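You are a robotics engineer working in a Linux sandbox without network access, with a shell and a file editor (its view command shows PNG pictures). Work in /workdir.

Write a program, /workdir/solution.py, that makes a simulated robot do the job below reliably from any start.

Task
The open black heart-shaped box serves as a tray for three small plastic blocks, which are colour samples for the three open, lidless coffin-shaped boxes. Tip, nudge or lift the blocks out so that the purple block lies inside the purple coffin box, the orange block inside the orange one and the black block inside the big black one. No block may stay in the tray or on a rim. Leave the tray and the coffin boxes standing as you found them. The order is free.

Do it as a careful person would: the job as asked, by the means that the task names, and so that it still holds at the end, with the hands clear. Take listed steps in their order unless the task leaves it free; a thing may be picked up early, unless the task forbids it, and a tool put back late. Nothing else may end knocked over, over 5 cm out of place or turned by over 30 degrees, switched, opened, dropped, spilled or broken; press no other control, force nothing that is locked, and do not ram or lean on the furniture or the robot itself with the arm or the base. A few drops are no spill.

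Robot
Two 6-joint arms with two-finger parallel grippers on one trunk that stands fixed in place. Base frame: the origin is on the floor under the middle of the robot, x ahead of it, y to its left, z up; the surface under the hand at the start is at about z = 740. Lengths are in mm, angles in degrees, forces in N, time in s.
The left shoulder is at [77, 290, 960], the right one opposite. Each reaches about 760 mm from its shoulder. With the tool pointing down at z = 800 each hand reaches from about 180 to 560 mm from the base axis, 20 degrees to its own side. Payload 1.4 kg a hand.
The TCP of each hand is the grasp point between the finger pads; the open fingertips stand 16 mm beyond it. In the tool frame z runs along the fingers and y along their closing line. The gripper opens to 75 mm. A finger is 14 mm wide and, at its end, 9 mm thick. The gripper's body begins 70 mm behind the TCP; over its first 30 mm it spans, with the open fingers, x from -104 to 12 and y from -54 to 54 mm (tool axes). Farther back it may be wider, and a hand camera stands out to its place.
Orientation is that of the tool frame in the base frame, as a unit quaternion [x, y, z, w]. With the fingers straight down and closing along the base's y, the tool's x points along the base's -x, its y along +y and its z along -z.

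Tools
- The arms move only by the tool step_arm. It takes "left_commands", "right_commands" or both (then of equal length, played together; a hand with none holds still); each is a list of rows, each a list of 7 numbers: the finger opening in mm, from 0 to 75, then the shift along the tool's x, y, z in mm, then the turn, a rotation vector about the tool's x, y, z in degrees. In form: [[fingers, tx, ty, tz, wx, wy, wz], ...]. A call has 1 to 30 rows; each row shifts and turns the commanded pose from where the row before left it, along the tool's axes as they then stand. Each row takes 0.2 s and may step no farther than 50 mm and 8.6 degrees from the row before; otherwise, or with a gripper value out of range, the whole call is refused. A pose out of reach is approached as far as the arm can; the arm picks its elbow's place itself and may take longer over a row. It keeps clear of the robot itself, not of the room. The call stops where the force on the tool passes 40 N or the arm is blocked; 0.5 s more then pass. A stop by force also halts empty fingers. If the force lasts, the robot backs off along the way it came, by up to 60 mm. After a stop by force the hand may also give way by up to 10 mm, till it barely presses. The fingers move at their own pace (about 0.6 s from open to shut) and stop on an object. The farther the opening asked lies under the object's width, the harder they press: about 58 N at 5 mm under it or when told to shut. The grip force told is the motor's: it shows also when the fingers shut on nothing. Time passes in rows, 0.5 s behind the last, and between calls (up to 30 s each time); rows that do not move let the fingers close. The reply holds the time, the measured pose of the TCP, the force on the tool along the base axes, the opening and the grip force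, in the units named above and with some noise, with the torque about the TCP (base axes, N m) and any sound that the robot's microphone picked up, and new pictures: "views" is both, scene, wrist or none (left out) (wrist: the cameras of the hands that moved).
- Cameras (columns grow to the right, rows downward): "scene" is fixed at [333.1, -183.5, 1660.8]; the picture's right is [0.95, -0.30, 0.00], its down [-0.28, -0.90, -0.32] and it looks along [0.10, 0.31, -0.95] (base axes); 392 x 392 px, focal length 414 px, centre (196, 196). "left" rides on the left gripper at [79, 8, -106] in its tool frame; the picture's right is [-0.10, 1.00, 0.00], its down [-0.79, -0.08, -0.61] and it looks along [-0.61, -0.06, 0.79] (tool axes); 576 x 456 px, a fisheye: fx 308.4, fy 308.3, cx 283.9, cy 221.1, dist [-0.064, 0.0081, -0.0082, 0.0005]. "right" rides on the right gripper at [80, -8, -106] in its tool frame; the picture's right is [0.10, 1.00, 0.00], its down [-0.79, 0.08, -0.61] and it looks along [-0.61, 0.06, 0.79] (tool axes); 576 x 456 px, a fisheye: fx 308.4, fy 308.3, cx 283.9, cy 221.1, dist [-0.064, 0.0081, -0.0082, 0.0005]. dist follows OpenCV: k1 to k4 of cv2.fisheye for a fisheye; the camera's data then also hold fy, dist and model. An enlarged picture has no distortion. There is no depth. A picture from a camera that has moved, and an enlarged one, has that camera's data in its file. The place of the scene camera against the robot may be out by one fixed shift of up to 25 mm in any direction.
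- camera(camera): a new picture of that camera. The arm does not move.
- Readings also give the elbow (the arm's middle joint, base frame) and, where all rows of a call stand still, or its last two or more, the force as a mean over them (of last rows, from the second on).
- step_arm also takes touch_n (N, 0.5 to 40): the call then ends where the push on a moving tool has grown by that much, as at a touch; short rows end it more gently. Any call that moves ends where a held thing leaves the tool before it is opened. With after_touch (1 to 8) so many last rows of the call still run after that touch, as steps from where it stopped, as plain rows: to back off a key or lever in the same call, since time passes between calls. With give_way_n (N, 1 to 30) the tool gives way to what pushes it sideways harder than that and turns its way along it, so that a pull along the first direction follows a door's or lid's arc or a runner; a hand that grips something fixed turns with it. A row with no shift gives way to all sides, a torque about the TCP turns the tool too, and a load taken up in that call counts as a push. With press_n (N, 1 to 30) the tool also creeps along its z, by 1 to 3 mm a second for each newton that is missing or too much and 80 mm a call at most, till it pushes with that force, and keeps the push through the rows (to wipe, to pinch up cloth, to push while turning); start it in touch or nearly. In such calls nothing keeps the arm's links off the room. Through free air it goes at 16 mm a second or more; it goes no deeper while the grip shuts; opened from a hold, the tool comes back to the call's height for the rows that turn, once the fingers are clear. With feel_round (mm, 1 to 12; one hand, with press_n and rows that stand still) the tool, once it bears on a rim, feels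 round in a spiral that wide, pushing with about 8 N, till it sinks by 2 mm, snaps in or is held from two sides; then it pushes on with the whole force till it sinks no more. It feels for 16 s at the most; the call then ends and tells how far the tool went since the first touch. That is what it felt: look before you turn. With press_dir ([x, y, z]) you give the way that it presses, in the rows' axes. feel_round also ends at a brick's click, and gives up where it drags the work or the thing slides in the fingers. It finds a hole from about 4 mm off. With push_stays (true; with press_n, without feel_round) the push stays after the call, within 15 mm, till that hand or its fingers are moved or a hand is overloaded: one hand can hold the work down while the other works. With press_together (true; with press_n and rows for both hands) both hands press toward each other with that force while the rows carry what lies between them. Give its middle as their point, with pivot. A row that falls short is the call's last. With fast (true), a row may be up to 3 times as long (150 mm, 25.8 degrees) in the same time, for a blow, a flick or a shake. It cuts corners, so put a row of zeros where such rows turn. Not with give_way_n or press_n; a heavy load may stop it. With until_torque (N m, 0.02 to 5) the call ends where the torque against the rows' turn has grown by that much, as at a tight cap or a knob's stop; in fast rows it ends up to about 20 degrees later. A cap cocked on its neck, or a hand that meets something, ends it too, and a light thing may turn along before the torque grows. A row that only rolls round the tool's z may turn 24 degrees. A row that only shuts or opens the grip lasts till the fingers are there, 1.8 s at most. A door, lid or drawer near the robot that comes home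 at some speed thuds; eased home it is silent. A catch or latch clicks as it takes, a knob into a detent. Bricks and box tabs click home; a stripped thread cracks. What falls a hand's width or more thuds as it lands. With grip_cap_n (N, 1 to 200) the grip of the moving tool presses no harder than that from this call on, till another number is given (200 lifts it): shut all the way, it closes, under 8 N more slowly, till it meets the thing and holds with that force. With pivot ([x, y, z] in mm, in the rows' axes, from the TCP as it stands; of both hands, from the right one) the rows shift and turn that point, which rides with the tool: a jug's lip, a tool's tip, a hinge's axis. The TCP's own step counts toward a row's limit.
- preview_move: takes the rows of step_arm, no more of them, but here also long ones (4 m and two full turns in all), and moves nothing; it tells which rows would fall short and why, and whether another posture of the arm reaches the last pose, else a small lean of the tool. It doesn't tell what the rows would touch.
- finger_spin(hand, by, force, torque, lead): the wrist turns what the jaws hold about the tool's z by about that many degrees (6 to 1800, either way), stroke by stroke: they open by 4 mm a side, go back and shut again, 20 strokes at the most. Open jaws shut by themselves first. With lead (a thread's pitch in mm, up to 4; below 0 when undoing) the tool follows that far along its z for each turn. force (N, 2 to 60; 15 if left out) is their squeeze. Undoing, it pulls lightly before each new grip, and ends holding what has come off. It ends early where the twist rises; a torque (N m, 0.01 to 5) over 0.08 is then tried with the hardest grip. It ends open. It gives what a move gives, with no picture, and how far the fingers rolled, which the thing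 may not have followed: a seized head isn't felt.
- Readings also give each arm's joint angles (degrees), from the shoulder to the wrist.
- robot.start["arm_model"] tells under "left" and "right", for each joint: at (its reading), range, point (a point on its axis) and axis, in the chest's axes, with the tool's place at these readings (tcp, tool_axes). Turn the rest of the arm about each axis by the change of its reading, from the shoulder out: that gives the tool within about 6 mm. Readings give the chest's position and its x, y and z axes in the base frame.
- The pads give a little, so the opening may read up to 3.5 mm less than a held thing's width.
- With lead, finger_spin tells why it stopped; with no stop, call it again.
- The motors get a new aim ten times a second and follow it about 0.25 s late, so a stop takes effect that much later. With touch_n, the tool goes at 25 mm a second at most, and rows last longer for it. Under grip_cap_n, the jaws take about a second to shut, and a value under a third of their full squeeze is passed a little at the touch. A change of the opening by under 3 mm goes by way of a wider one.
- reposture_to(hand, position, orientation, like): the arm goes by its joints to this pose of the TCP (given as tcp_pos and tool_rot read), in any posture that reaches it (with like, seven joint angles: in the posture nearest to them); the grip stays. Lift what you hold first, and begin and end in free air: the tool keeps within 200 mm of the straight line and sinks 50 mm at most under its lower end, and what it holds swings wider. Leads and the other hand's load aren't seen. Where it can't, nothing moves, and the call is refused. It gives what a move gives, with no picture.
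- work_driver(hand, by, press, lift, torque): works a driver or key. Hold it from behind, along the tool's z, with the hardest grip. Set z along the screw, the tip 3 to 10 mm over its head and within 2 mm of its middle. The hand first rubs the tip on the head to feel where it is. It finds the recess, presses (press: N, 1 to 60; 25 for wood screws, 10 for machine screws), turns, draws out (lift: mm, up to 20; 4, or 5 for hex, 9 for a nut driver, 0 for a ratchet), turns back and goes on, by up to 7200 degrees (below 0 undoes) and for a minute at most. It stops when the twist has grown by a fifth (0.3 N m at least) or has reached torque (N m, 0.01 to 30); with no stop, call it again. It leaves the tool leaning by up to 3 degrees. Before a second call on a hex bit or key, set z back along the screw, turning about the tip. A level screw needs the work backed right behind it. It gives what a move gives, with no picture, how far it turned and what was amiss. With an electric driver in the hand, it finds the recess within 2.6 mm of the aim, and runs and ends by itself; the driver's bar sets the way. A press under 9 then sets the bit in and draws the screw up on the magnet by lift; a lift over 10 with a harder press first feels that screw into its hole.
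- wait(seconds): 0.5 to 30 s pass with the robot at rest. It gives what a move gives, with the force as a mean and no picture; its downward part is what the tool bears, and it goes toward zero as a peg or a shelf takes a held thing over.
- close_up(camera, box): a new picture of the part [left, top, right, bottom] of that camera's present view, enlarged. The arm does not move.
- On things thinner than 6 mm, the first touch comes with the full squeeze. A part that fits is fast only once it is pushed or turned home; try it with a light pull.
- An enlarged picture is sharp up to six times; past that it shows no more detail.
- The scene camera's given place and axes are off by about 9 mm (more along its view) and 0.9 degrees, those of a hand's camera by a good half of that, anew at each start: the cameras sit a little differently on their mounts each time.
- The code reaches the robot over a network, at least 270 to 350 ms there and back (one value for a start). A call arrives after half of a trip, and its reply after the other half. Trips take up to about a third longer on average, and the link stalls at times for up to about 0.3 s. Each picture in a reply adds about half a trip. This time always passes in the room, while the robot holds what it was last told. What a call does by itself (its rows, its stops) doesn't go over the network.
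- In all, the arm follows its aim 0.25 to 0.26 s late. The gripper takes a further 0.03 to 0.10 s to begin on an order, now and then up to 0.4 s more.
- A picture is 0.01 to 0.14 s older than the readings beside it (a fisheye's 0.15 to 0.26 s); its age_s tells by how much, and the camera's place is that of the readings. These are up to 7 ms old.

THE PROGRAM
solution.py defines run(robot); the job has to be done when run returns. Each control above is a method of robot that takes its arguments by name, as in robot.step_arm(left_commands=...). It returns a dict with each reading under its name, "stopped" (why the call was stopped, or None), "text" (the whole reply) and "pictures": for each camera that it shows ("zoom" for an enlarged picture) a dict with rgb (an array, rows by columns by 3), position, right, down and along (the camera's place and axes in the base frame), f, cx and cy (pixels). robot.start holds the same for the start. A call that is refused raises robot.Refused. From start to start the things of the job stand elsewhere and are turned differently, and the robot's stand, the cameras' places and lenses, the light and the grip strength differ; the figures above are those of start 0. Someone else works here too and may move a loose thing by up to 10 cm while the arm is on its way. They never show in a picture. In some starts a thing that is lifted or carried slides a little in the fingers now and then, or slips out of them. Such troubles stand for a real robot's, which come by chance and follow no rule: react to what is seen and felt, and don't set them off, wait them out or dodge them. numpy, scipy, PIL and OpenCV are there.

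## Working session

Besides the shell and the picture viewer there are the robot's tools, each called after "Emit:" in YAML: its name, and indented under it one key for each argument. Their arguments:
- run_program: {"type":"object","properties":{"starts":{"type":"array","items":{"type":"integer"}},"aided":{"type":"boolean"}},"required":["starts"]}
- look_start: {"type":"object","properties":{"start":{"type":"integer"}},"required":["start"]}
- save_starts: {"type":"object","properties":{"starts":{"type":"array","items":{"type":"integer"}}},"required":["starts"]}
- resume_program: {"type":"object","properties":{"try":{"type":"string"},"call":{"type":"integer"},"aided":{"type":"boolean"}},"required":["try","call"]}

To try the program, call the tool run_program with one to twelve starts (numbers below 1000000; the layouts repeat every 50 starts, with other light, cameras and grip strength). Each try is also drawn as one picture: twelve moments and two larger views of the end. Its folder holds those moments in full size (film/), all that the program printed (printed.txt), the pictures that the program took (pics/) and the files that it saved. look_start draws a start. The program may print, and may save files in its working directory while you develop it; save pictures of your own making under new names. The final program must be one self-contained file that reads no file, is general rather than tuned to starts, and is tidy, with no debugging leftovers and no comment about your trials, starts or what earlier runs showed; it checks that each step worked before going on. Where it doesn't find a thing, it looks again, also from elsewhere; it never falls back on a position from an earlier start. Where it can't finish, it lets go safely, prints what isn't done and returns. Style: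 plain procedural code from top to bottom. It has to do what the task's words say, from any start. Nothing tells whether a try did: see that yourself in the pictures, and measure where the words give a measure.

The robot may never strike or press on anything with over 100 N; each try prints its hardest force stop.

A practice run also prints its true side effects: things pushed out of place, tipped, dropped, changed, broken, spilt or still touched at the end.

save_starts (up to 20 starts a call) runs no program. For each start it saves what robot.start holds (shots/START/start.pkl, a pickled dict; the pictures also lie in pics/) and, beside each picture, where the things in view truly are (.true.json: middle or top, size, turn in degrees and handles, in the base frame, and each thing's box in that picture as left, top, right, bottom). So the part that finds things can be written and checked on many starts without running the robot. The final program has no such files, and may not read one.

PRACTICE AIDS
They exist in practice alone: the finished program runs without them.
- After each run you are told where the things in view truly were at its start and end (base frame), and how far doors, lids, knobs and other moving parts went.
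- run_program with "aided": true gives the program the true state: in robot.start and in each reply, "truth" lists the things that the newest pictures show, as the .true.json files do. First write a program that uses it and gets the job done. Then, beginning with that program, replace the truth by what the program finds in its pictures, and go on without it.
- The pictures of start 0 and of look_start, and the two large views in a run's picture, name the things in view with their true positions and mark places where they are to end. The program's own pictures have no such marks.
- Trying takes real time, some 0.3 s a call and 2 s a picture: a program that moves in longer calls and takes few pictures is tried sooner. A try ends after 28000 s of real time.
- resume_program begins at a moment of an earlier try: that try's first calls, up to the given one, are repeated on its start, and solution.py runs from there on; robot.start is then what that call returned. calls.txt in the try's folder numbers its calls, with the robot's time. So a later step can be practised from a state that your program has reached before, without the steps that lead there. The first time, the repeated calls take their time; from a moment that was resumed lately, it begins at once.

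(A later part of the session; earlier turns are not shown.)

View /workdir/m_left.png

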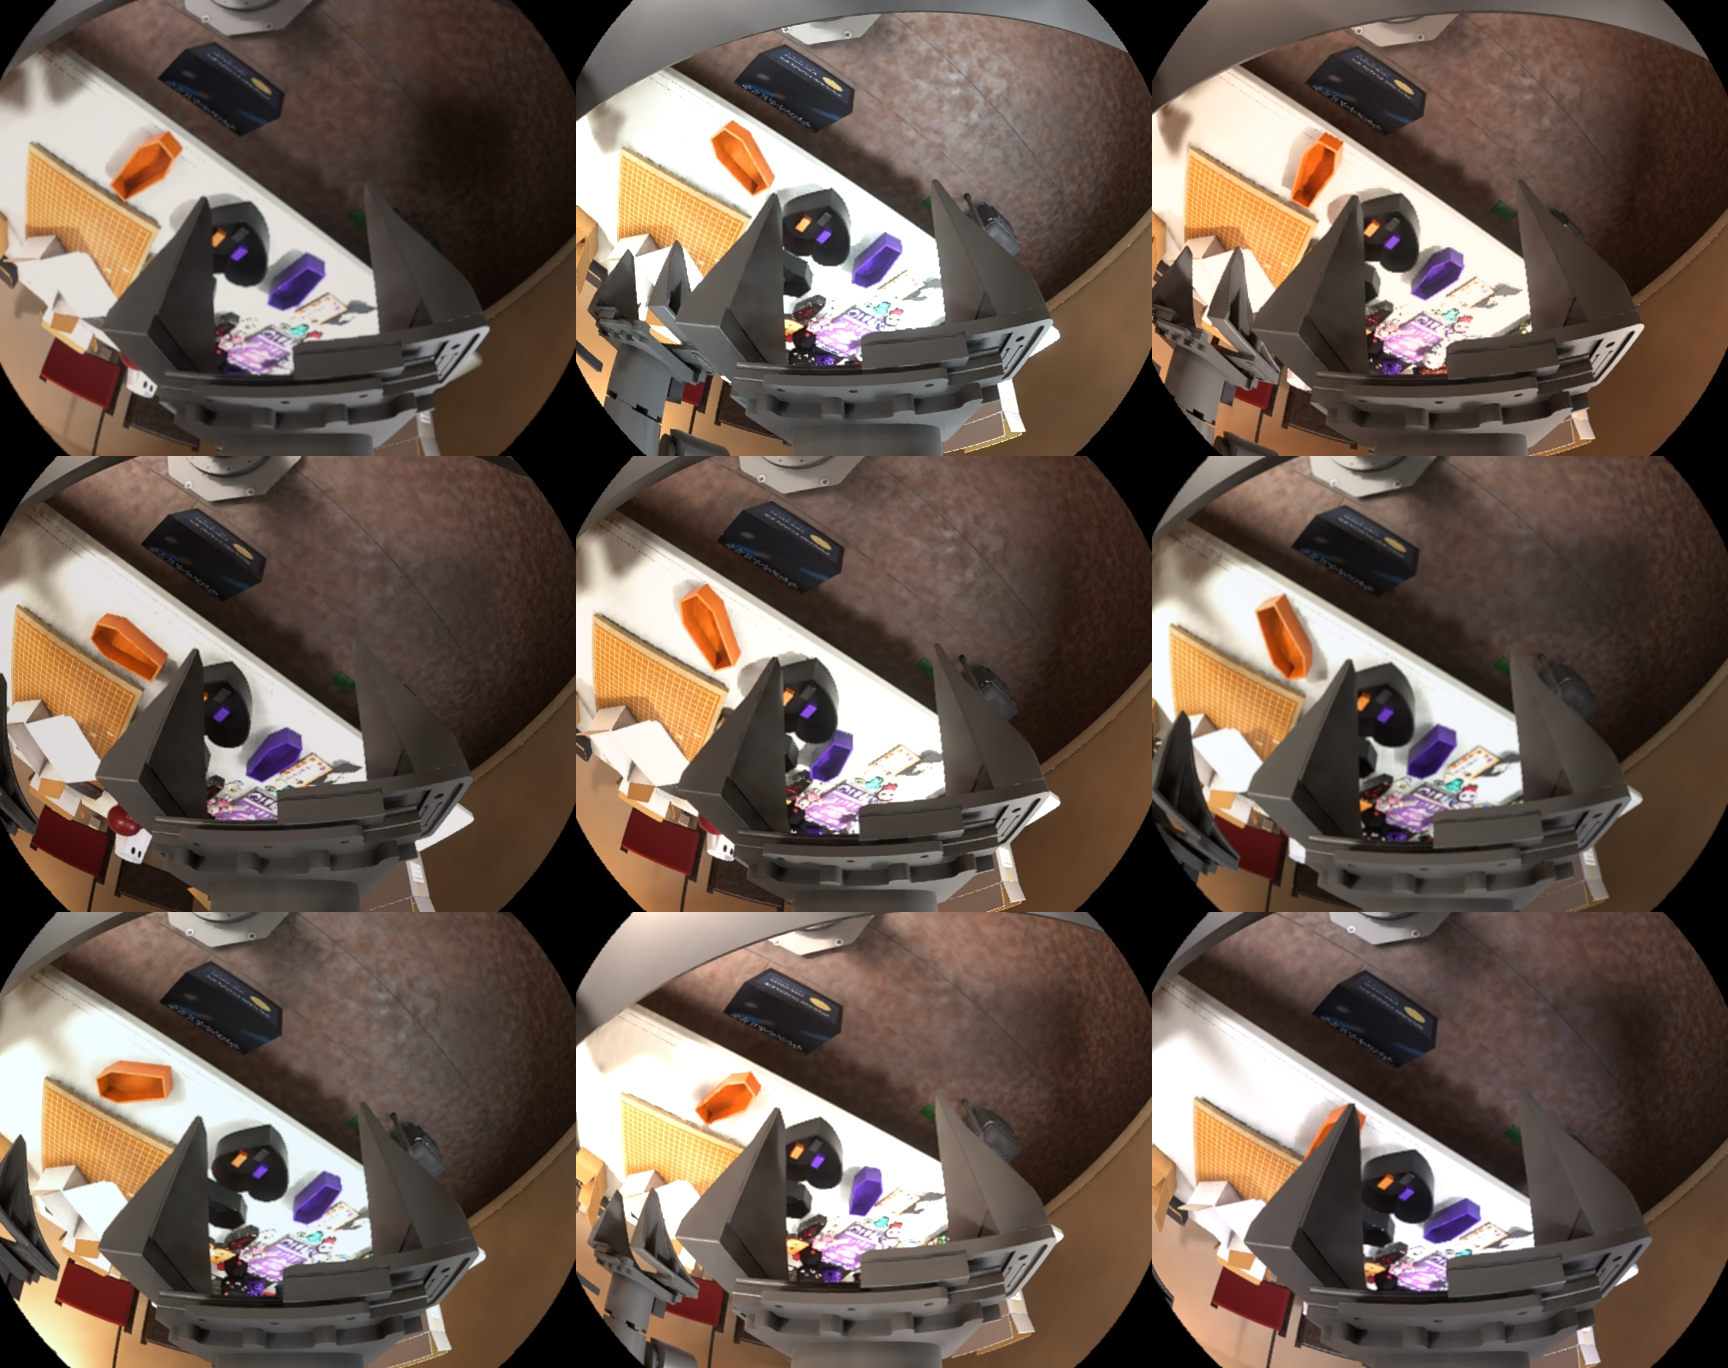

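Emit:
look_start:
  start: 1

```text
clock: 0.0
left_tcp_pos: [255.1, 93.7, 1018.9]
left_tool_rot: [0.002, 1.0, -0.004, -0.002]
left_force: [0.0, 0.2, -0.2]
left_ft_torque: [-0.03, -0.05, -0.07]
left_gripper_width: 75.1
left_grasp_force: 0.1
left_joint angles: [40.5, 10.0, 0.0, 84.8, 85.0, 89.5, 40.3]
left_elbow: [110.1, 259.0, 1219.1]
right_tcp_pos: [315.1, -108.6, 970.5]
right_tool_rot: [0.0, 1.0, 0.006, 0.002]
right_force: [-0.2, -0.3, -0.8]
right_ft_torque: [-0.02, 0.04, 0.0]
right_gripper_width: 75.0
right_grasp_force: 0.0
right_joint angles: [32.4, 17.8, 0.0, 86.2, 75.5, 89.5, 32.4]
right_elbow: [143.5, -247.4, 1209.9]
chest position: [-0.1, -0.0, 960.0]
chest axes: [[1.0, 0.0, 0.0], [0.0, 1.0, 0.0], [0.0, 0.0, 1.0]]
pictures: runs/002_start1/pics/000_scene.png, runs/002_start1/pics/000_right.png, runs/002_start1/pics/000_left.png
```

Emit:
save_starts:
  starts: [20,21,22,23,24,25,26,27,28,29,30,31,32,33,34,35]

```text
shots/20: start.pkl, pics/000_scene.true.json, pics/000_right.true.json, pics/000_left.true.json
shots/21: start.pkl, pics/000_scene.true.json, pics/000_right.true.json, pics/000_left.true.json
shots/22: start.pkl, pics/000_scene.true.json, pics/000_right.true.json, pics/000_left.true.json
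shots/23: start.pkl, pics/000_scene.true.json, pics/000_right.true.json, pics/000_left.true.json
shots/24: start.pkl, pics/000_scene.true.json, pics/000_right.true.json, pics/000_left.true.json
shots/25: start.pkl, pics/000_scene.true.json, pics/000_right.true.json, pics/000_left.true.json
shots/26: start.pkl, pics/000_scene.true.json, pics/000_right.true.json, pics/000_left.true.json
shots/27: start.pkl, pics/000_scene.true.json, pics/000_right.true.json, pics/000_left.true.json
shots/28: start.pkl, pics/000_scene.true.json, pics/000_right.true.json, pics/000_left.true.json
shots/29: start.pkl, pics/000_scene.true.json, pics/000_right.true.json, pics/000_left.true.json
shots/30: start.pkl, pics/000_scene.true.json, pics/000_right.true.json, pics/000_left.true.json
shots/31: start.pkl, pics/000_scene.true.json, pics/000_right.true.json, pics/000_left.true.json
shots/32: start.pkl, pics/000_scene.true.json, pics/000_right.true.json, pics/000_left.true.json
shots/33: start.pkl, pics/000_scene.true.json, pics/000_right.true.json, pics/000_left.true.json
shots/34: start.pkl, pics/000_scene.true.json, pics/000_right.true.json, pics/000_left.true.json
shots/35: start.pkl, pics/000_scene.true.json, pics/000_right.true.json, pics/000_left.true.json
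```

```bash
cd /workdir; cat > tab.py <<'E'
import json,glob,pickle,sys
for s in sorted(int(x.split('/')[1]) for x in glob.glob('shots/*')):
    T={}
    for c in ['scene','left','right']:
        for t in json.load(open(f'shots/{s}/pics/000_{c}.true.json'))['things']:
            T[(t['name'],tuple(t['centre']))]=t
    d=pickle.load(open(f'shots/{s}/start.pkl','rb'))
    o=[]
    for t in sorted(T.values(),key=lambda t:(t['name'],t.get('size'))):
        if t['name'] in('coffin box','small coffin box','heart box'):
            o.append('%s(%d,%d,%d)'%(t['name'][0],t['centre'][0],t['centre'][1],t['yaw']))
    h=[t for t in T.values() if t['name']=='heart box'][0]['centre']
    b=[(int(t['centre'][0]-h[0]),int(t['centre'][1]-h[1]),int(t['yaw'])) for t in T.values() if t['name'].startswith('broken')]
    if s>=20: print(s,' '.join(o),b,d['pictures']['scene']['position'].astype(int),d['pictures']['scene']['f'])
E
python3 tab.py
python3 -c "
import pickle,numpy as np,cv2
ims=[pickle.load(open(f'shots/{s}/start.pkl','rb'))['pictures']['scene']['rgb'] for s in range(20,36)]
m=np.vstack([np.hstack(ims[i*4:i*4+4]) for i in range(4)])
cv2.imwrite('m.png',m[...,::-1])
"
```

```text
20 c(589,-53,-45) h(496,43,-135) s(360,-63,72) s(588,123,-135) [(-8, 7, -45), (27, 0, -45), (-1, -29, -45)] [ 446  132 1648] 448.7
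21 c(625,-18,-45) h(531,78,-135) s(431,-31,-36) s(623,159,-135) [(-8, 7, -45), (28, 0, -45), (-1, -28, -45)] [ 630  -35 1613] 513.2
22 c(589,-53,-45) h(496,43,-135) s(357,-98,-43) s(618,111,50) [(-8, 7, -45), (27, 0, -45), (-1, -29, -45)] [ 684  -41 1633] 465.3
23 c(625,-89,-45) h(531,8,-135) s(422,-77,-164) s(659,30,-135) [(-8, 6, -45), (28, -1, -45), (-1, -29, -45)] [ 519   31 1632] 490.4
24 c(589,-53,-45) h(496,43,-135) s(396,-57,-37) s(618,94,66) [(-8, 7, -45), (27, 0, -45), (-1, -29, -45)] [ 328   62 1644] 451.4
25 c(589,-53,-45) h(496,43,-135) s(375,-66,-49) s(605,90,-131) [(-8, 7, -45), (27, 0, -45), (-1, -29, -45)] [ 526  156 1629] 481.8
26 c(589,-54,-45) h(496,43,-135) s(325,-113,-26) s(568,144,-128) [(-8, 6, -45), (27, -1, -45), (-1, -29, -45)] [ 411  154 1668] 396.4
27 c(705,29,0) h(570,31,-90) s(557,-160,48) s(579,153,-90) [(-10, -1, 0), (20, 19, 0), (20, -21, 0)] [ 632 -265 1589] 500.3
28 c(589,-53,-45) h(496,43,-135) s(379,-40,-143) s(573,132,36) [(-8, 7, -45), (27, 0, -45), (-1, -29, -45)] [ 565   88 1639] 448.5
29 c(589,-54,-45) h(496,43,-135) s(333,-110,-31) s(588,123,-135) [(-8, 6, -45), (27, -1, -45), (-1, -29, -45)] [ 148   71 1635] 471.1
30 c(589,-54,-45) h(496,43,-135) s(359,-77,132) s(578,120,-142) [(-8, 6, -45), (27, -1, -45), (-1, -29, -45)] [ 539   63 1651] 427.5
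31 c(654,-27,34) h(531,78,-135) s(424,-34,122) s(623,159,-135) [(-8, 7, -45), (28, 0, -45), (-1, -28, -45)] [ 673 -170 1620] 450.8
32 c(554,-89,-45) h(461,8,-135) s(352,-87,166) s(557,95,48) [(-8, 6, -45), (27, -1, -45), (-1, -29, -45)] [ 459   -6 1660] 415.9
33 c(684,-58,-131) h(567,43,-135) s(457,-56,138) s(652,150,-140) [(-8, 7, -45), (27, 0, -45), (-1, -29, -45)] [ 437  -81 1656] 452.6
34 c(554,-89,-45) h(461,8,-135) s(311,-113,-27) s(554,60,-135) [(-8, 6, -45), (27, -1, -45), (-1, -29, -45)] [ 170   67 1634] 466.9
35 c(652,-97,-132) h(531,8,-135) s(422,-85,143) s(644,71,48) [(-8, 6, -45), (28, -1, -45), (-1, -29, -45)] [ 526  238 1600] 423.0
```

View /workdir/m.png

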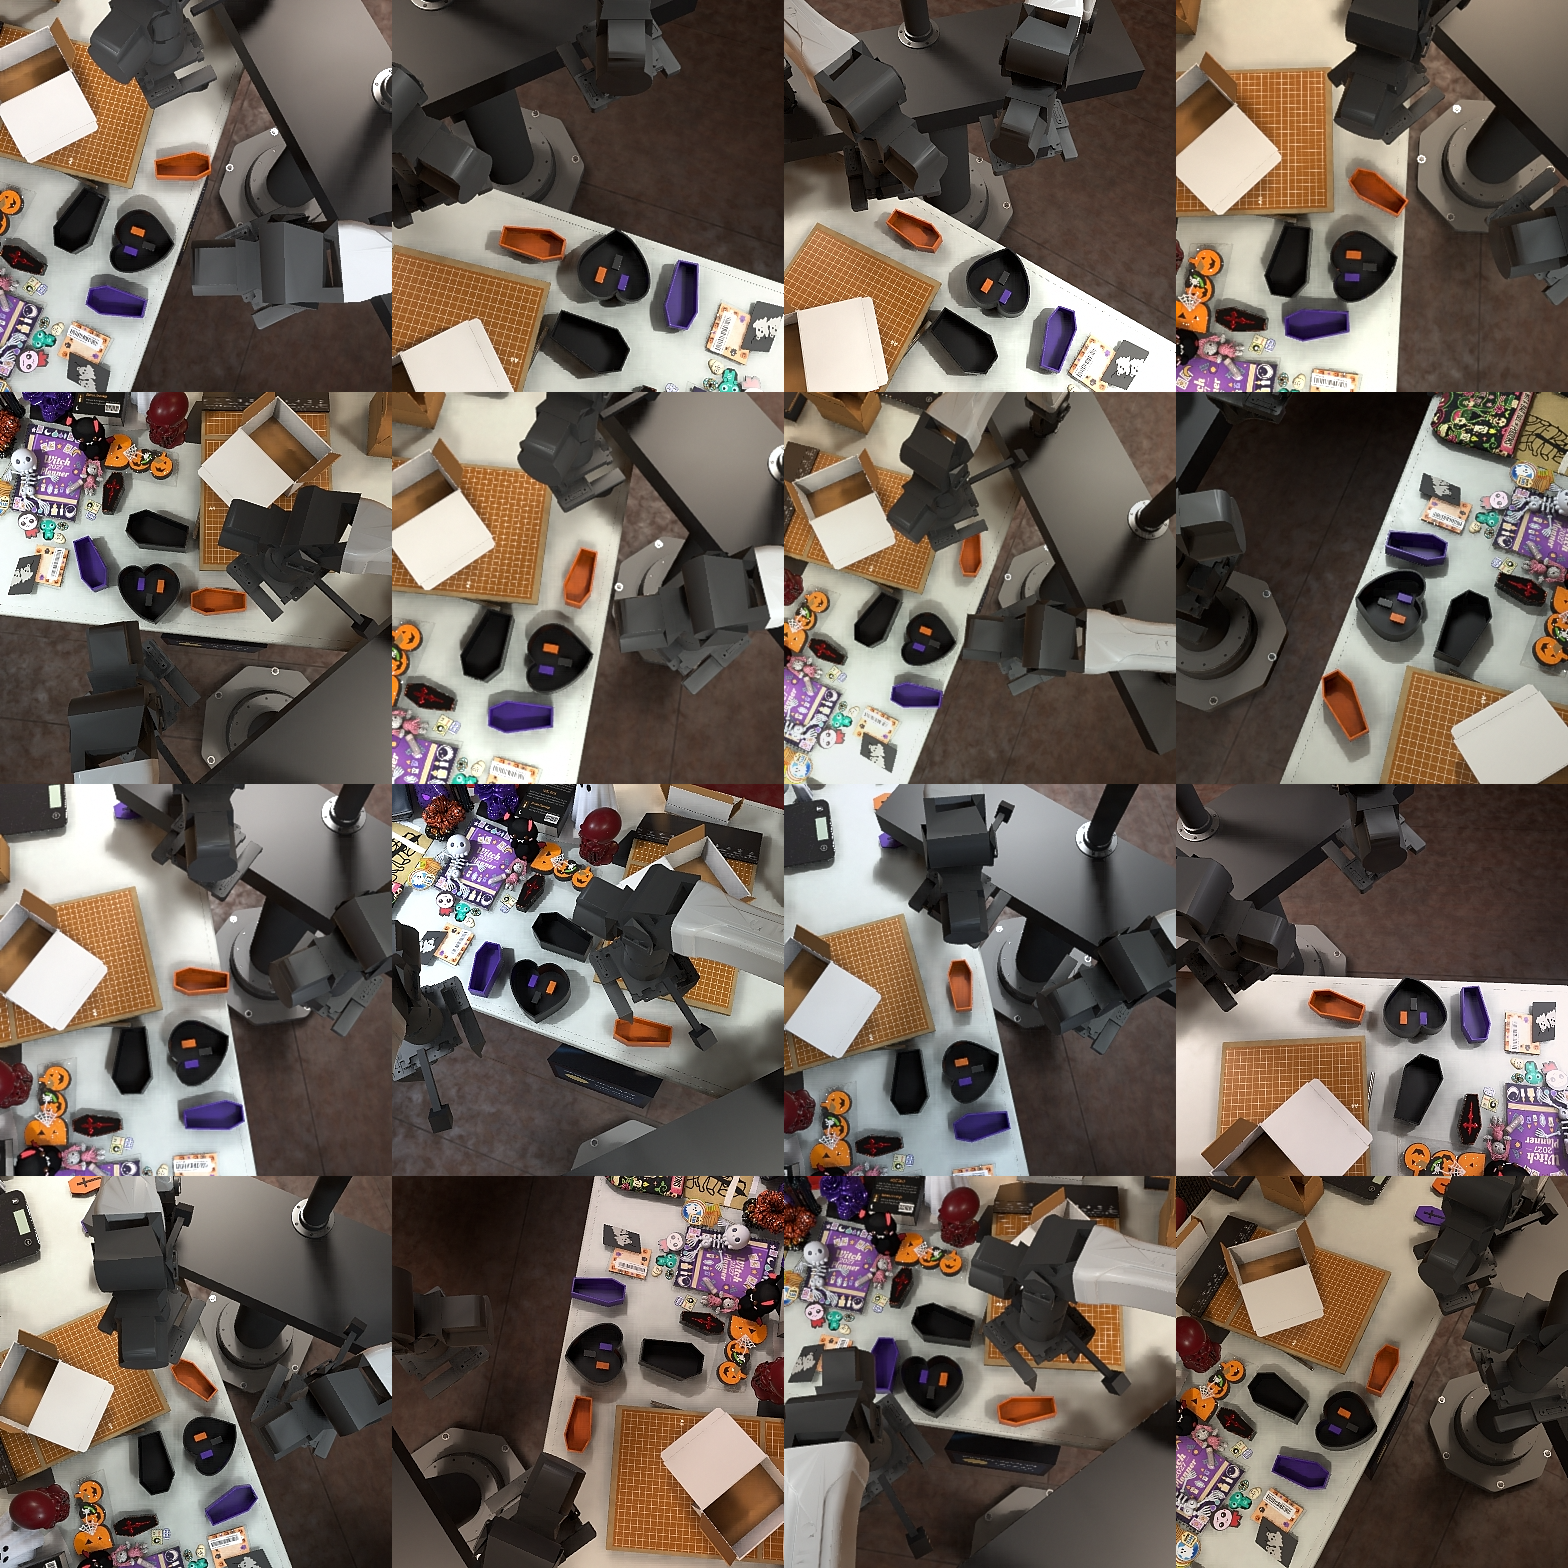

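```bash
mkdir -p /workdir/dev && cd /workdir/dev; cat > kin.py <<'E'
import numpy as np, cv2, pickle, json, time
from scipy.spatial.transform import Rotation as Rot
from scipy.optimize import least_squares
JOINTS=[0,1,3,4,5,6]
def rot(v): return cv2.Rodrigues(np.asarray(v,float))[0]
def rotvec(R): return Rot.from_matrix(R).as_rotvec()
def fk(m,q,chest=np.array([0,0,960.])):
    R=np.eye(3);t=np.zeros(3);ax=[];pt=[]
    for j in JOINTS:
        a=np.array(m['axis'][j]);a=a/np.linalg.norm(a);p=np.array(m['point'][j])
        ax.append(R@a);pt.append(R@p+t+chest)
        Rj=rot(a*np.radians(q[j]-m['at'][j]))
        t=t+R@(p-Rj@p);R=R@Rj
    return R@np.array(m['tcp'])+t+chest,R@np.array(m['tool_axes']).T,np.array(ax),np.array(pt)
def ik(m,p,R,q0=None,margin=3):
    q=np.array(m['at'] if q0 is None else q0,float)
    lo=np.array(m['range'])[JOINTS,0]+margin;hi=np.array(m['range'])[JOINTS,1]-margin
    for i in range(60):
        P,Q,ax,pt=fk(m,q)
        e=np.r_[p-P,200*rotvec(R@Q.T)]
        if np.linalg.norm(e)<0.05:break
        J=np.vstack([np.cross(ax,P-pt).T,200*ax.T])
        d=np.degrees(np.linalg.solve(J.T@J+100*np.eye(6),J.T@e))
        q[JOINTS]=np.clip(q[JOINTS]+d*min(1,15/np.abs(d).max()),lo,hi)
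    return q,np.linalg.norm(e)
def tool(yaw,pitch=0,roll=0):
    """yaw: heading that the camera looks along; pitch>0: tips lean that way"""
    return rot([0,0,np.radians(yaw)])@rot([0,-np.radians(pitch),0])@rot([np.radians(roll),0,0])@np.diag([-1.,1,-1])
E
cat > r1.py <<'E'
from kin import *
d=pickle.load(open('../shots/0/start.pkl','rb'))
np.set_printoptions(precision=0,suppress=True,linewidth=150)
for side in['left','right']:
  m=d['arm_model'][side]
  for name,p in [('tray',(461,8)),('tray',(531,8)),('tray',(594,43)),('black',(684,-58)),('black',(705,29)),('or',(311,-113)),('or',(557,-160)),('pu',(652,150))]:
    for yaw in ([-45,45,0,-90] if side=='left' else [-45,45,0,90]):
      for pitch in range(-10,61,5):
        q,e=ik(m,np.array([*p,765.]),tool(yaw,pitch))
        if e<1: print(side,name,p,'yaw',yaw,'pitch',pitch,q);break
E
python3 r1.py
```

```text
left tray (461, 8) yaw -45 pitch 5 [37. 71.  0. 42. 63. 89. -8.]
left tray (461, 8) yaw 45 pitch -10 [28. 71.  0. 45. 67. 80. 73.]
left tray (461, 8) yaw 0 pitch 0 [33. 80.  0. 24. 76. 90. 33.]
left tray (461, 8) yaw -90 pitch 0 [ 40.  73.   0.  38.  69.  90. -50.]
left tray (531, 8) yaw -45 pitch 15 [ 32.  85.   0.  14.  67.  87. -13.]
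left tray (531, 8) yaw 45 pitch 40 [ 39.  86.   0.  14.  75. 130.  83.]
left tray (531, 8) yaw 0 pitch 20 [ 33.  71.   0.  41.  51. 101.  31.]
left tray (531, 8) yaw -90 pitch 20 [ 30.  81.   0.  22.  67.  73. -58.]
left tray (594, 43) yaw -45 pitch 25 [ 25.  84.   0.  17.  55.  82. -19.]
left tray (594, 43) yaw 0 pitch 30 [ 28.  72.   0.  43.  39. 103.  24.]
left tray (594, 43) yaw -90 pitch 50 [ 16.  82.   0.  26.  53.  43. -65.]
left black (705, 29) yaw -45 pitch 60 [ 18.  83.   0.  35.   4.  67. -14.]
left black (705, 29) yaw 0 pitch 60 [ 27.  84.   0.  34.   5. 113.  15.]
left or (311, -113) yaw -45 pitch 0 [58. 75.  0. 34. 71. 90. 13.]
left or (311, -113) yaw 45 pitch -10 [50. 57.  0. 72. 50. 80. 95.]
left or (311, -113) yaw 0 pitch -10 [52. 80.  0. 26. 80. 82. 52.]
left or (311, -113) yaw -90 pitch 0 [ 61.  72.   0.  39.  68.  90. -29.]
left or (557, -160) yaw -45 pitch 50 [42. 77.  0. 41. 11. 88. -2.]
left pu (652, 150) yaw -45 pitch 35 [ 11.  74.   0.  39.  37.  71. -29.]
left pu (652, 150) yaw 45 pitch 50 [ 23.  88.   0.  16.  53. 135.  58.]
left pu (652, 150) yaw 0 pitch 30 [15. 79.  0. 28. 44. 98. 13.]
right tray (461, 8) yaw -45 pitch -10 [30. 74.  0. 38. 70. 80. 74.]
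right tray (461, 8) yaw 45 pitch 5 [38. 76.  0. 31. 68. 89. -7.]
right tray (461, 8) yaw 0 pitch 5 [36. 73.  0. 36. 66. 93. 35.]
right tray (461, 8) yaw 90 pitch 0 [ 41.  82.   0.  20.  78.  90. -49.]
right tray (531, 8) yaw 45 pitch 20 [ 33.  73.   0.  38.  50.  86. -11.]
right tray (531, 8) yaw 0 pitch 20 [ 34.  76.   0.  31.  56. 101.  32.]
right tray (531, 8) yaw 90 pitch 25 [ 31.  77.   0.  29.  60.  69. -57.]
right tray (594, 43) yaw 45 pitch 35 [ 31.  85.   0.  18.  43.  82. -11.]
right tray (594, 43) yaw 0 pitch 40 [ 37.  82.   0.  25.  39. 113.  30.]
right tray (594, 43) yaw 90 pitch 60 [ 22.  91.   0.  14.  41.  37. -50.]
right black (684, -58) yaw 45 pitch 50 [ 17.  79.   0.  36.  18.  69. -19.]
right black (684, -58) yaw 0 pitch 50 [ 25.  78.   0.  39.  16. 109.  17.]
right or (311, -113) yaw -45 pitch -10 [ 24.  33.   0. 118.  32.  81.  69.]
right or (311, -113) yaw 45 pitch -10 [38. 43.  0. 99. 47. 91. -7.]
right or (311, -113) yaw 0 pitch -10 [ 30.  41.   0. 103.  44.  85.  30.]
right or (311, -113) yaw 90 pitch -10 [ 46.  39.   0. 108.  41.  97. -44.]
right or (557, -160) yaw -45 pitch 5 [13. 76.  0. 31. 70. 94. 58.]
right or (557, -160) yaw 45 pitch 10 [ 16.  70.   0.  43.  58.  85. -28.]
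right or (557, -160) yaw 0 pitch 10 [15. 70.  0. 42. 58. 93. 15.]
right or (557, -160) yaw 90 pitch 0 [ 20.  78.   0.  29.  74.  90. -70.]
```

```bash
cd /workdir/dev; cat > e1.py <<'E'
def quat(R): return Rot.from_matrix(R).as_quat().tolist()
LOG=[]
def show(tag,r,side):
    print(tag,r['clock'],r[side+'_tcp_pos'],np.round(np.degrees(rotvec(Rot.from_quat(r[side+'_tool_rot']).as_matrix()@np.diag([-1.,1,-1]))),1),r[side+'_force'],r[side+'_gripper_width'],r[side+'_grasp_force'],r[side+'_joint angles'],r['stopped'])
    LOG.append((tag,r))
def project(p,X):
    d=np.asarray(X)-p['position'];z=d@p['along']
    return np.array([p['cx']+p['f']*(d@p['right'])/z,p['cy']+p['f']*(d@p['down'])/z])
def zoom(robot,tag,X,half):
    c=project(robot.start['pictures']['scene'],X)
    c=np.clip(c,half,392-half)
    r=robot.close_up(camera='scene',box=[int(c[0]-half),int(c[1]-half),int(c[0]+half),int(c[1]+half)])
    LOG.append((tag,r));print(tag,r['text'][:300],{k:(v if k!='rgb' else v.shape) for k,v in r['pictures']['zoom'].items()})
def run(robot):
    show('start',robot.start,'left')
    zoom(robot,'tray',[461,8,750],40)
    Z=[75,0,0,0,0,0,0]
    for i in range(2): show('zero',robot.step_arm(left_commands=[Z]*2),'left')
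    for i in range(2): show('fwd',robot.step_arm(left_commands=[[75,-40,0,0,0,0,0]]),'left')
    for i in range(2): show('zero',robot.step_arm(left_commands=[Z]*2),'left')
    for i in range(2): show('back',robot.step_arm(left_commands=[[75,40,0,0,0,0,0]]),'left')
    for i in range(5): show('down2',robot.step_arm(left_commands=[[75,0,0,2,0,0,0]]),'left')
    for i in range(5): show('up2',robot.step_arm(left_commands=[[75,0,0,-2,0,0,0]]),'left')
    r=robot.step_arm(right_commands=[[75,0,-40,0,0,0,0]]*3);print(r['text'])
    for tag,R in [('side',np.array([[0,0,1.],[1,0,0],[0,1,0]])),('front',tool(0,90))]:
        r=robot.reposture_to(hand='left',position=[560,120,1000],orientation=quat(R));show(tag,r,'left')
        LOG.append((tag+'_s',robot.camera(camera='scene')))
        zoom(robot,tag,[490,120,1000],90)
        zoom(robot,tag+'2',[540,120,1000],40)
    r=robot.step_arm(left_commands=[[0,0,0,0,0,0,0]],views='wrist');show('shut',r,'left')
    zoom(robot,'shut',[540,120,1000],40)
    r=robot.reposture_to(hand='left',position=[440,30,840],orientation=quat(tool(-45,20)));show('look',r,'left')
    r=robot.step_arm(left_commands=[[30,0,0,0,0,0,0]],views='both');show('look',r,'left')
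    r=robot.close_up(camera='left',box=[204,110,364,270]);LOG.append(('lz',r));print({k:(v if k!='rgb' else v.shape) for k,v in r['pictures']['zoom'].items()})
    print(robot.preview_move(left_commands=[[30,-300,0,0,0,0,0]])['text'])
    pickle.dump(LOG,open('log.pkl','wb'))
E
cat kin.py e1.py > ../solution.py
```

```text
(no output)
```

Emit:
run_program:
  starts: [1]
  aided: true

```text
start 1: the program ran to its end; ended at 35 s after 34 calls; force stops 0; side effects: none; picture: runs/004_start1/film.png
truly, at the start (base frame, mm): broken-off print support middle [453.0, 14.0, 748.0], turned -45.0 degrees; coffin box middle [554.0, -89.0, 759.0], turned -45.0 degrees; broken-off print support middle [488.0, 7.0, 748.0], turned -45.0 degrees; small coffin box middle [553.0, 88.0, 755.0], turned -135.0 degrees; broken-off print support middle [460.0, -21.0, 748.0], turned -45.0 degrees; small coffin box middle [329.0, -82.0, 755.0], turned 113.0 degrees; tuck of the large white mailer box middle [515.0, -232.0, 806.0], turned to 86.0 degrees (shut 0.0, open 90.0); heart box middle [461.0, 8.0, 761.0], turned -135.0 degrees; lid of the large white mailer box middle [518.0, -291.0, 817.0], turned to 192.4 degrees (shut 0.0, open 205.0); steel rod middle [528.0, -178.0, 744.0], turned -135.0 degrees; right dust flap of the large white mailer box middle [432.0, -399.0, 844.0], turned to 125.0 degrees (shut 0.0, open 200.0); gridded measuring board middle [516.0, -352.0, 752.0], turned -130.0 degrees; large white mailer box middle [523.0, -397.0, 794.0], turned -177.0 degrees; left dust flap of the large white mailer box middle [605.0, -391.0, 848.0], turned to 96.0 degrees (shut 0.0, open 200.0); pill case lid middle [684.0, -67.0, 759.0], turned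 to -0.0 degrees (shut 0.0, open 115.0); hinged pill case middle [682.0, -67.0, 748.0], turned -135.0 degrees
truly, at the end (base frame, mm): broken-off print support middle [453.0, 14.0, 748.0], turned -45.0 degrees; coffin box middle [554.0, -89.0, 759.0], turned -45.0 degrees; broken-off print support middle [488.0, 7.0, 748.0], turned -45.0 degrees; small coffin box middle [553.0, 88.0, 755.0], turned -135.0 degrees; broken-off print support middle [460.0, -21.0, 748.0], turned -45.0 degrees; small coffin box middle [329.0, -82.0, 755.0], turned 113.0 degrees; heart box middle [461.0, 8.0, 761.0], turned -135.0 degrees; right dust flap of the large white mailer box middle [432.0, -399.0, 844.0], turned to 125.0 degrees (shut 0.0, open 200.0); sticky note pack middle [641.0, 132.0, 744.0], turned -135.0 degrees; steel rod middle [528.0, -178.0, 744.0], turned -135.0 degrees; tuck of the large white mailer box middle [515.0, -232.0, 806.0], turned to 86.0 degrees (shut 0.0, open 90.0); skull jar badge middle [675.0, 0.0, 742.0], turned -135.0 degrees; lid of the large white mailer box middle [518.0, -291.0, 817.0], turned to 192.4 degrees (shut 0.0, open 205.0); skull charm middle [676.0, 80.0, 743.0], turned -135.0 degrees; postage stamp badge middle [690.0, -15.0, 741.0], turned -135.0 degrees; stained glass badge middle [695.0, 60.0, 741.0], turned -135.0 degrees
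truly, parts that move: tuck of the large white mailer box turns from 0 (shut) to 90 (open) degrees: 86 at the start, 86 to 86 on the way, 86 at the end; lid of the large white mailer box turns from 0 (shut) to 205 (open) degrees: 192.4 at the start, 192.4 to 192.4 on the way, 192.4 at the end; right dust flap of the large white mailer box turns from 0 (shut) to 200 (open) degrees: 125 at the start, 125 to 125 on the way, 125 at the end; left dust flap of the large white mailer box turns from 0 (shut) to 200 (open) degrees: 96 at the start, 96 to 96 on the way, 96 at the end; pill case lid turns from 0 (shut) to 115 (open) degrees: -0 at the start, -0 to -0 on the way, -0 at the end; right dust flap of the brown mailer box turns from 0 (shut) to 200 (open) degrees: 96 at the start, 96 to 96 on the way, 96 at the end; tuck of the brown mailer box turns from 0 (shut) to 90 (open) degrees: 78 at the start, 78 to 78 on the way, 78 at the end
, 123.7, -89.6] None
side 2.18 times; it has an f, cx and cy of its own {'position': array([ 518.4,  212.8, 1612.5]), 'right': array([-0.8502,  0.5264,  0.    ]), 'down': array([ 0.4892,  0.7901, -0.3694]), 'along': array([-0.1945, -0.3141, -0.9293]), 'f': 1060.3, 'cx': 239.6, 'cy': -34.8, 'age_s': 0.088, 'rgb': (392, 392, 3)}
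side2 4.90 times; it has an f, cx and cy of its own {'position': array([ 518.4,  212.8, 1612.5]), 'right': array([-0.8502,  0.5264,  0.    ]), 'down': array([ 0.4892,  0.7901, -0.3694]), 'along': array([-0.1945, -0.3141, -0.9293]), 'f': 2385.6, 'cx': 470.4, 'cy': -455.7, 'age_s': 0.109, 'rgb': (392, 392, 3)}
front 26.4 [561.7, 118.0, 998.3] [  0.5 -90.2   0.1] [3.1, -2.7, -2.0] 75.1 0.1 [28.7, 21.5, 0.0, 122.9, -54.7, 119.0, -0.3] None
front 2.18 times; it has an f, cx and cy of its own {'position': array([ 518.4,  212.8, 1612.5]), 'right': array([-0.8502,  0.5264,  0.    ]), 'down': array([ 0.4892,  0.7901, -0.3694]), 'along': array([-0.1945, -0.3141, -0.9293]), 'f': 1060.3, 'cx': 239.6, 'cy': -34.8, 'age_s': 0.106, 'rgb': (392, 392, 3)}
front2 4.90 times; it has an f, cx and cy of its own {'position': array([ 518.4,  212.8, 1612.5]), 'right': array([-0.8502,  0.5264,  0.    ]), 'down': array([ 0.4892,  0.7901, -0.3694]), 'along': array([-0.1945, -0.3141, -0.9293]), 'f': 2385.6, 'cx': 470.4, 'cy': -455.7, 'age_s': 0.12, 'rgb': (392, 392, 3)}
shut 29.6 [561.2, 118.9, 996.6] [  0.3 -90.    0.1] [1.6, -1.6, -1.5] 0.1 38.7 [28.5, 21.3, 0.0, 123.3, -54.5, 118.6, -0.1] None
shut 4.90 times; it has an f, cx and cy of its own {'position': array([ 518.4,  212.8, 1612.5]), 'right': array([-0.8502,  0.5264,  0.    ]), 'down': array([ 0.4892,  0.7901, -0.3694]), 'along': array([-0.1945, -0.3141, -0.9293]), 'f': 2385.6, 'cx': 470.4, 'cy': -455.7, 'age_s': 0.096, 'rgb': (392, 392, 3)}
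look 31.9 [440.8, 32.2, 841.7] [ -7.7 -19.6 -44.2] [-0.1, 0.6, 0.5] 0.1 38.2 [34.9, 38.7, 0.0, 84.4, 36.7, 86.8, -9.3] None
look 34.0 [441.5, 31.9, 842.8] [ -7.7 -19.5 -44.1] [-0.2, 0.6, 0.2] 30.1 0.1 [34.8, 38.8, 0.0, 84.0, 36.9, 86.9, -9.2] None
{'position': array([367.3, 116. , 914.8]), 'right': array([0.7619, 0.6466, 0.0398]), 'down': array([ 0.317 , -0.4256,  0.8475]), 'along': array([ 0.5649, -0.6332, -0.5292]), 'f': 1021.2, 'cx': 287.3, 'cy': 403.7, 'age_s': 0.256, 'rgb': (576, 576, 3)}
left hand would fall short: row 1 (row 1: the arm can't take that pose from this posture; short by 206.0 mm and 0.0 degrees; no clear posture reaches the last pose from here)
```

```bash
cd /workdir/runs/004_start1; ls . pics | head -70 | tr '\n' ' '; cut -c1-200 printed.txt | head -22; python3 -c "
import pickle,numpy as np,cv2
L=pickle.load(open('log.pkl','rb'))
ims=[]
for t,r in L:
    for c,p in r.get('pictures',{}).items():
        if t!='start': ims.append(cv2.resize(p['rgb'],(576,int(576*p['rgb'].shape[0]/p['rgb'].shape[1])),interpolation=cv2.INTER_CUBIC)); print(t,c)
ims=[np.pad(i,((0,576-i.shape[0]),(0,0),(0,0))) for i in ims]
while len(ims)%4: ims.append(ims[0]*0)
m=np.vstack([np.hstack(ims[i:i+4]) for i in range(0,len(ims),4)])
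m=(255*(m/255.)**0.7).astype(np.uint8)
cv2.imwrite('/workdir/m.png',m[...,::-1])
"
```

```text
.: calls.txt film film.png log.pkl pics printed.txt solution.py  pics: 000_left.json 000_left.png 000_right.json 000_right.png 000_scene.json 000_scene.png 001_zoom.json 001_zoom.png 026_scene.json 026_scene.png 027_zoom.json 027_zoom.png 028_zoom.json 028_zoom.png 030_scene.json 030_scene.png 031_zoom.json 031_zoom.png 032_zoom.json 032_zoom.png 033_left.json 033_left.png 034_zoom.json 034_zoom.png 037_left.json 037_left.png 037_scene.json 037_scene.png 038_zoom.json 038_zoom.png start 0.0 [255.1, 93.7, 1018.9] [-0.5  0.2 -0.2] [0.0, 0.2, -0.2] 75.1 0.1 [40.5, 10.0, 0.0, 84.8, 85.0, 89.5, 40.3] None
tray 4.90 times; it has an f, cx and cy of its own {'position': array([ 518.4,  212.8, 1612.5]), 'right': array([-0.8502,  0.5264,  0.    ]), 'down': array([ 0.4892,  0.7901, -0.3694]), 'along': array
zero 1.7 [255.1, 93.7, 1018.9] [-0.5  0.2 -0.2] [0.2, 0.1, 0.2] 75.1 0.0 [40.5, 10.0, 0.0, 84.8, 85.0, 89.5, 40.3] None
zero 2.9 [255.1, 93.7, 1018.9] [-0.5  0.2 -0.2] [-0.1, -0.1, -0.2] 75.1 0.0 [40.5, 10.0, 0.0, 84.8, 85.0, 89.5, 40.3] None
fwd 4.0 [293.1, 93.2, 1019.7] [-0.6 -0.1 -0.1] [-5.3, 3.0, -4.0] 75.1 0.1 [36.5, 16.8, 0.0, 76.1, 86.7, 89.5, 36.5] None
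fwd 5.0 [313.5, 93.0, 1018.1] [-0.6 -0.2  0. ] [-1.5, 0.9, -1.3] 75.1 0.1 [34.7, 20.7, 0.0, 71.2, 87.5, 89.6, 34.6] None
zero 6.2 [313.6, 93.0, 1018.1] [-0.6 -0.2  0. ] [-1.8, 1.4, -1.8] 75.1 0.0 [34.6, 20.7, 0.0, 71.2, 87.5, 89.6, 34.6] None
zero 7.5 [313.6, 93.0, 1018.1] [-0.6 -0.2  0. ] [-3.2, 1.3, -2.4] 75.1 0.0 [34.6, 20.7, 0.0, 71.2, 87.5, 89.6, 34.6] None
back 8.5 [276.3, 94.2, 1016.7] [-0.3  0.3 -0.3] [5.5, -3.5, 3.0] 75.1 0.0 [38.2, 13.8, 0.0, 80.7, 85.5, 89.6, 37.9] None
back 9.6 [235.8, 94.4, 1018.0] [-0.5  0.2 -0.5] [4.7, -3.1, 3.0] 75.1 0.1 [42.9, 6.8, 0.0, 88.8, 84.4, 89.5, 42.4] None
down2 10.6 [234.8, 94.6, 1015.4] [-0.2  0.3 -0.3] [3.1, -1.5, 2.1] 75.1 0.1 [42.9, 6.8, 0.0, 89.5, 83.9, 89.5, 42.6] None
down2 11.6 [235.4, 94.1, 1013.6] [-0.3  0.3 -0.5] [3.1, -2.8, 2.0] 75.1 0.1 [42.9, 6.8, 0.0, 89.8, 83.5, 89.5, 42.6] None
down2 12.7 [234.8, 94.5, 1010.8] [-0.2  0.5 -0.3] [3.2, -1.6, 2.1] 75.1 0.0 [43.0, 6.7, 0.0, 90.6, 82.9, 89.5, 42.6] None
down2 13.7 [235.2, 94.5, 1008.9] [-0.2  0.5 -0.3] [3.4, -2.1, 2.5] 75.1 0.1 [42.9, 6.7, 0.0, 91.1, 82.5, 89.5, 42.6] None
down2 14.8 [235.0, 94.5, 1006.8] [-0.2  0.3 -0.3] [1.5, -0.1, 0.5] 75.1 0.1 [43.0, 6.5, 0.0, 91.7, 81.9, 89.5, 42.7] None
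up2 15.8 [234.8, 94.6, 1006.9] [-0.2  0.5 -0.3] [0.6, 0.9, -1.8] 75.1 0.0 [43.0, 6.5, 0.0, 91.7, 82.0, 89.5, 42.7] None
up2 16.8 [234.6, 94.9, 1007.8] [-0.1  0.5 -0.3] [-1.3, 1.0, -3.2] 75.1 0.1 [42.9, 6.5, 0.0, 91.4, 82.3, 89.5, 42.7] None
up2 17.9 [234.8, 94.8, 1009.7] [-0.2  0.5 -0.2] [-1.3, 2.2, -3.1] 75.1 0.0 [42.9, 6.5, 0.0, 91.0, 82.7, 89.5, 42.7] None
up2 18.9 [234.5, 94.7, 1012.0] [-0.3  0.3 -0.3] [-3.2, 2.0, -4.1] 75.1 0.1 [43.0, 6.6, 0.0, 90.4, 83.2, 89.5, 42.7] None
up2 19.9 [234.6, 95.0, 1013.9] [-0.3  0.3 -0.3] [-0.1, 0.3, -1.9] 75.1 0.0 [42.9, 6.5, 0.0, 90.1, 83.5, 89.5, 42.7] None
clock: 21.4
left_tcp_pos: [234.6, 94.9, 1014.0]
tray zoom
side_s scene
side zoom
side2 zoom
front_s scene
front zoom
front2 zoom
shut left
shut zoom
look scene
look left
lz zoom
```

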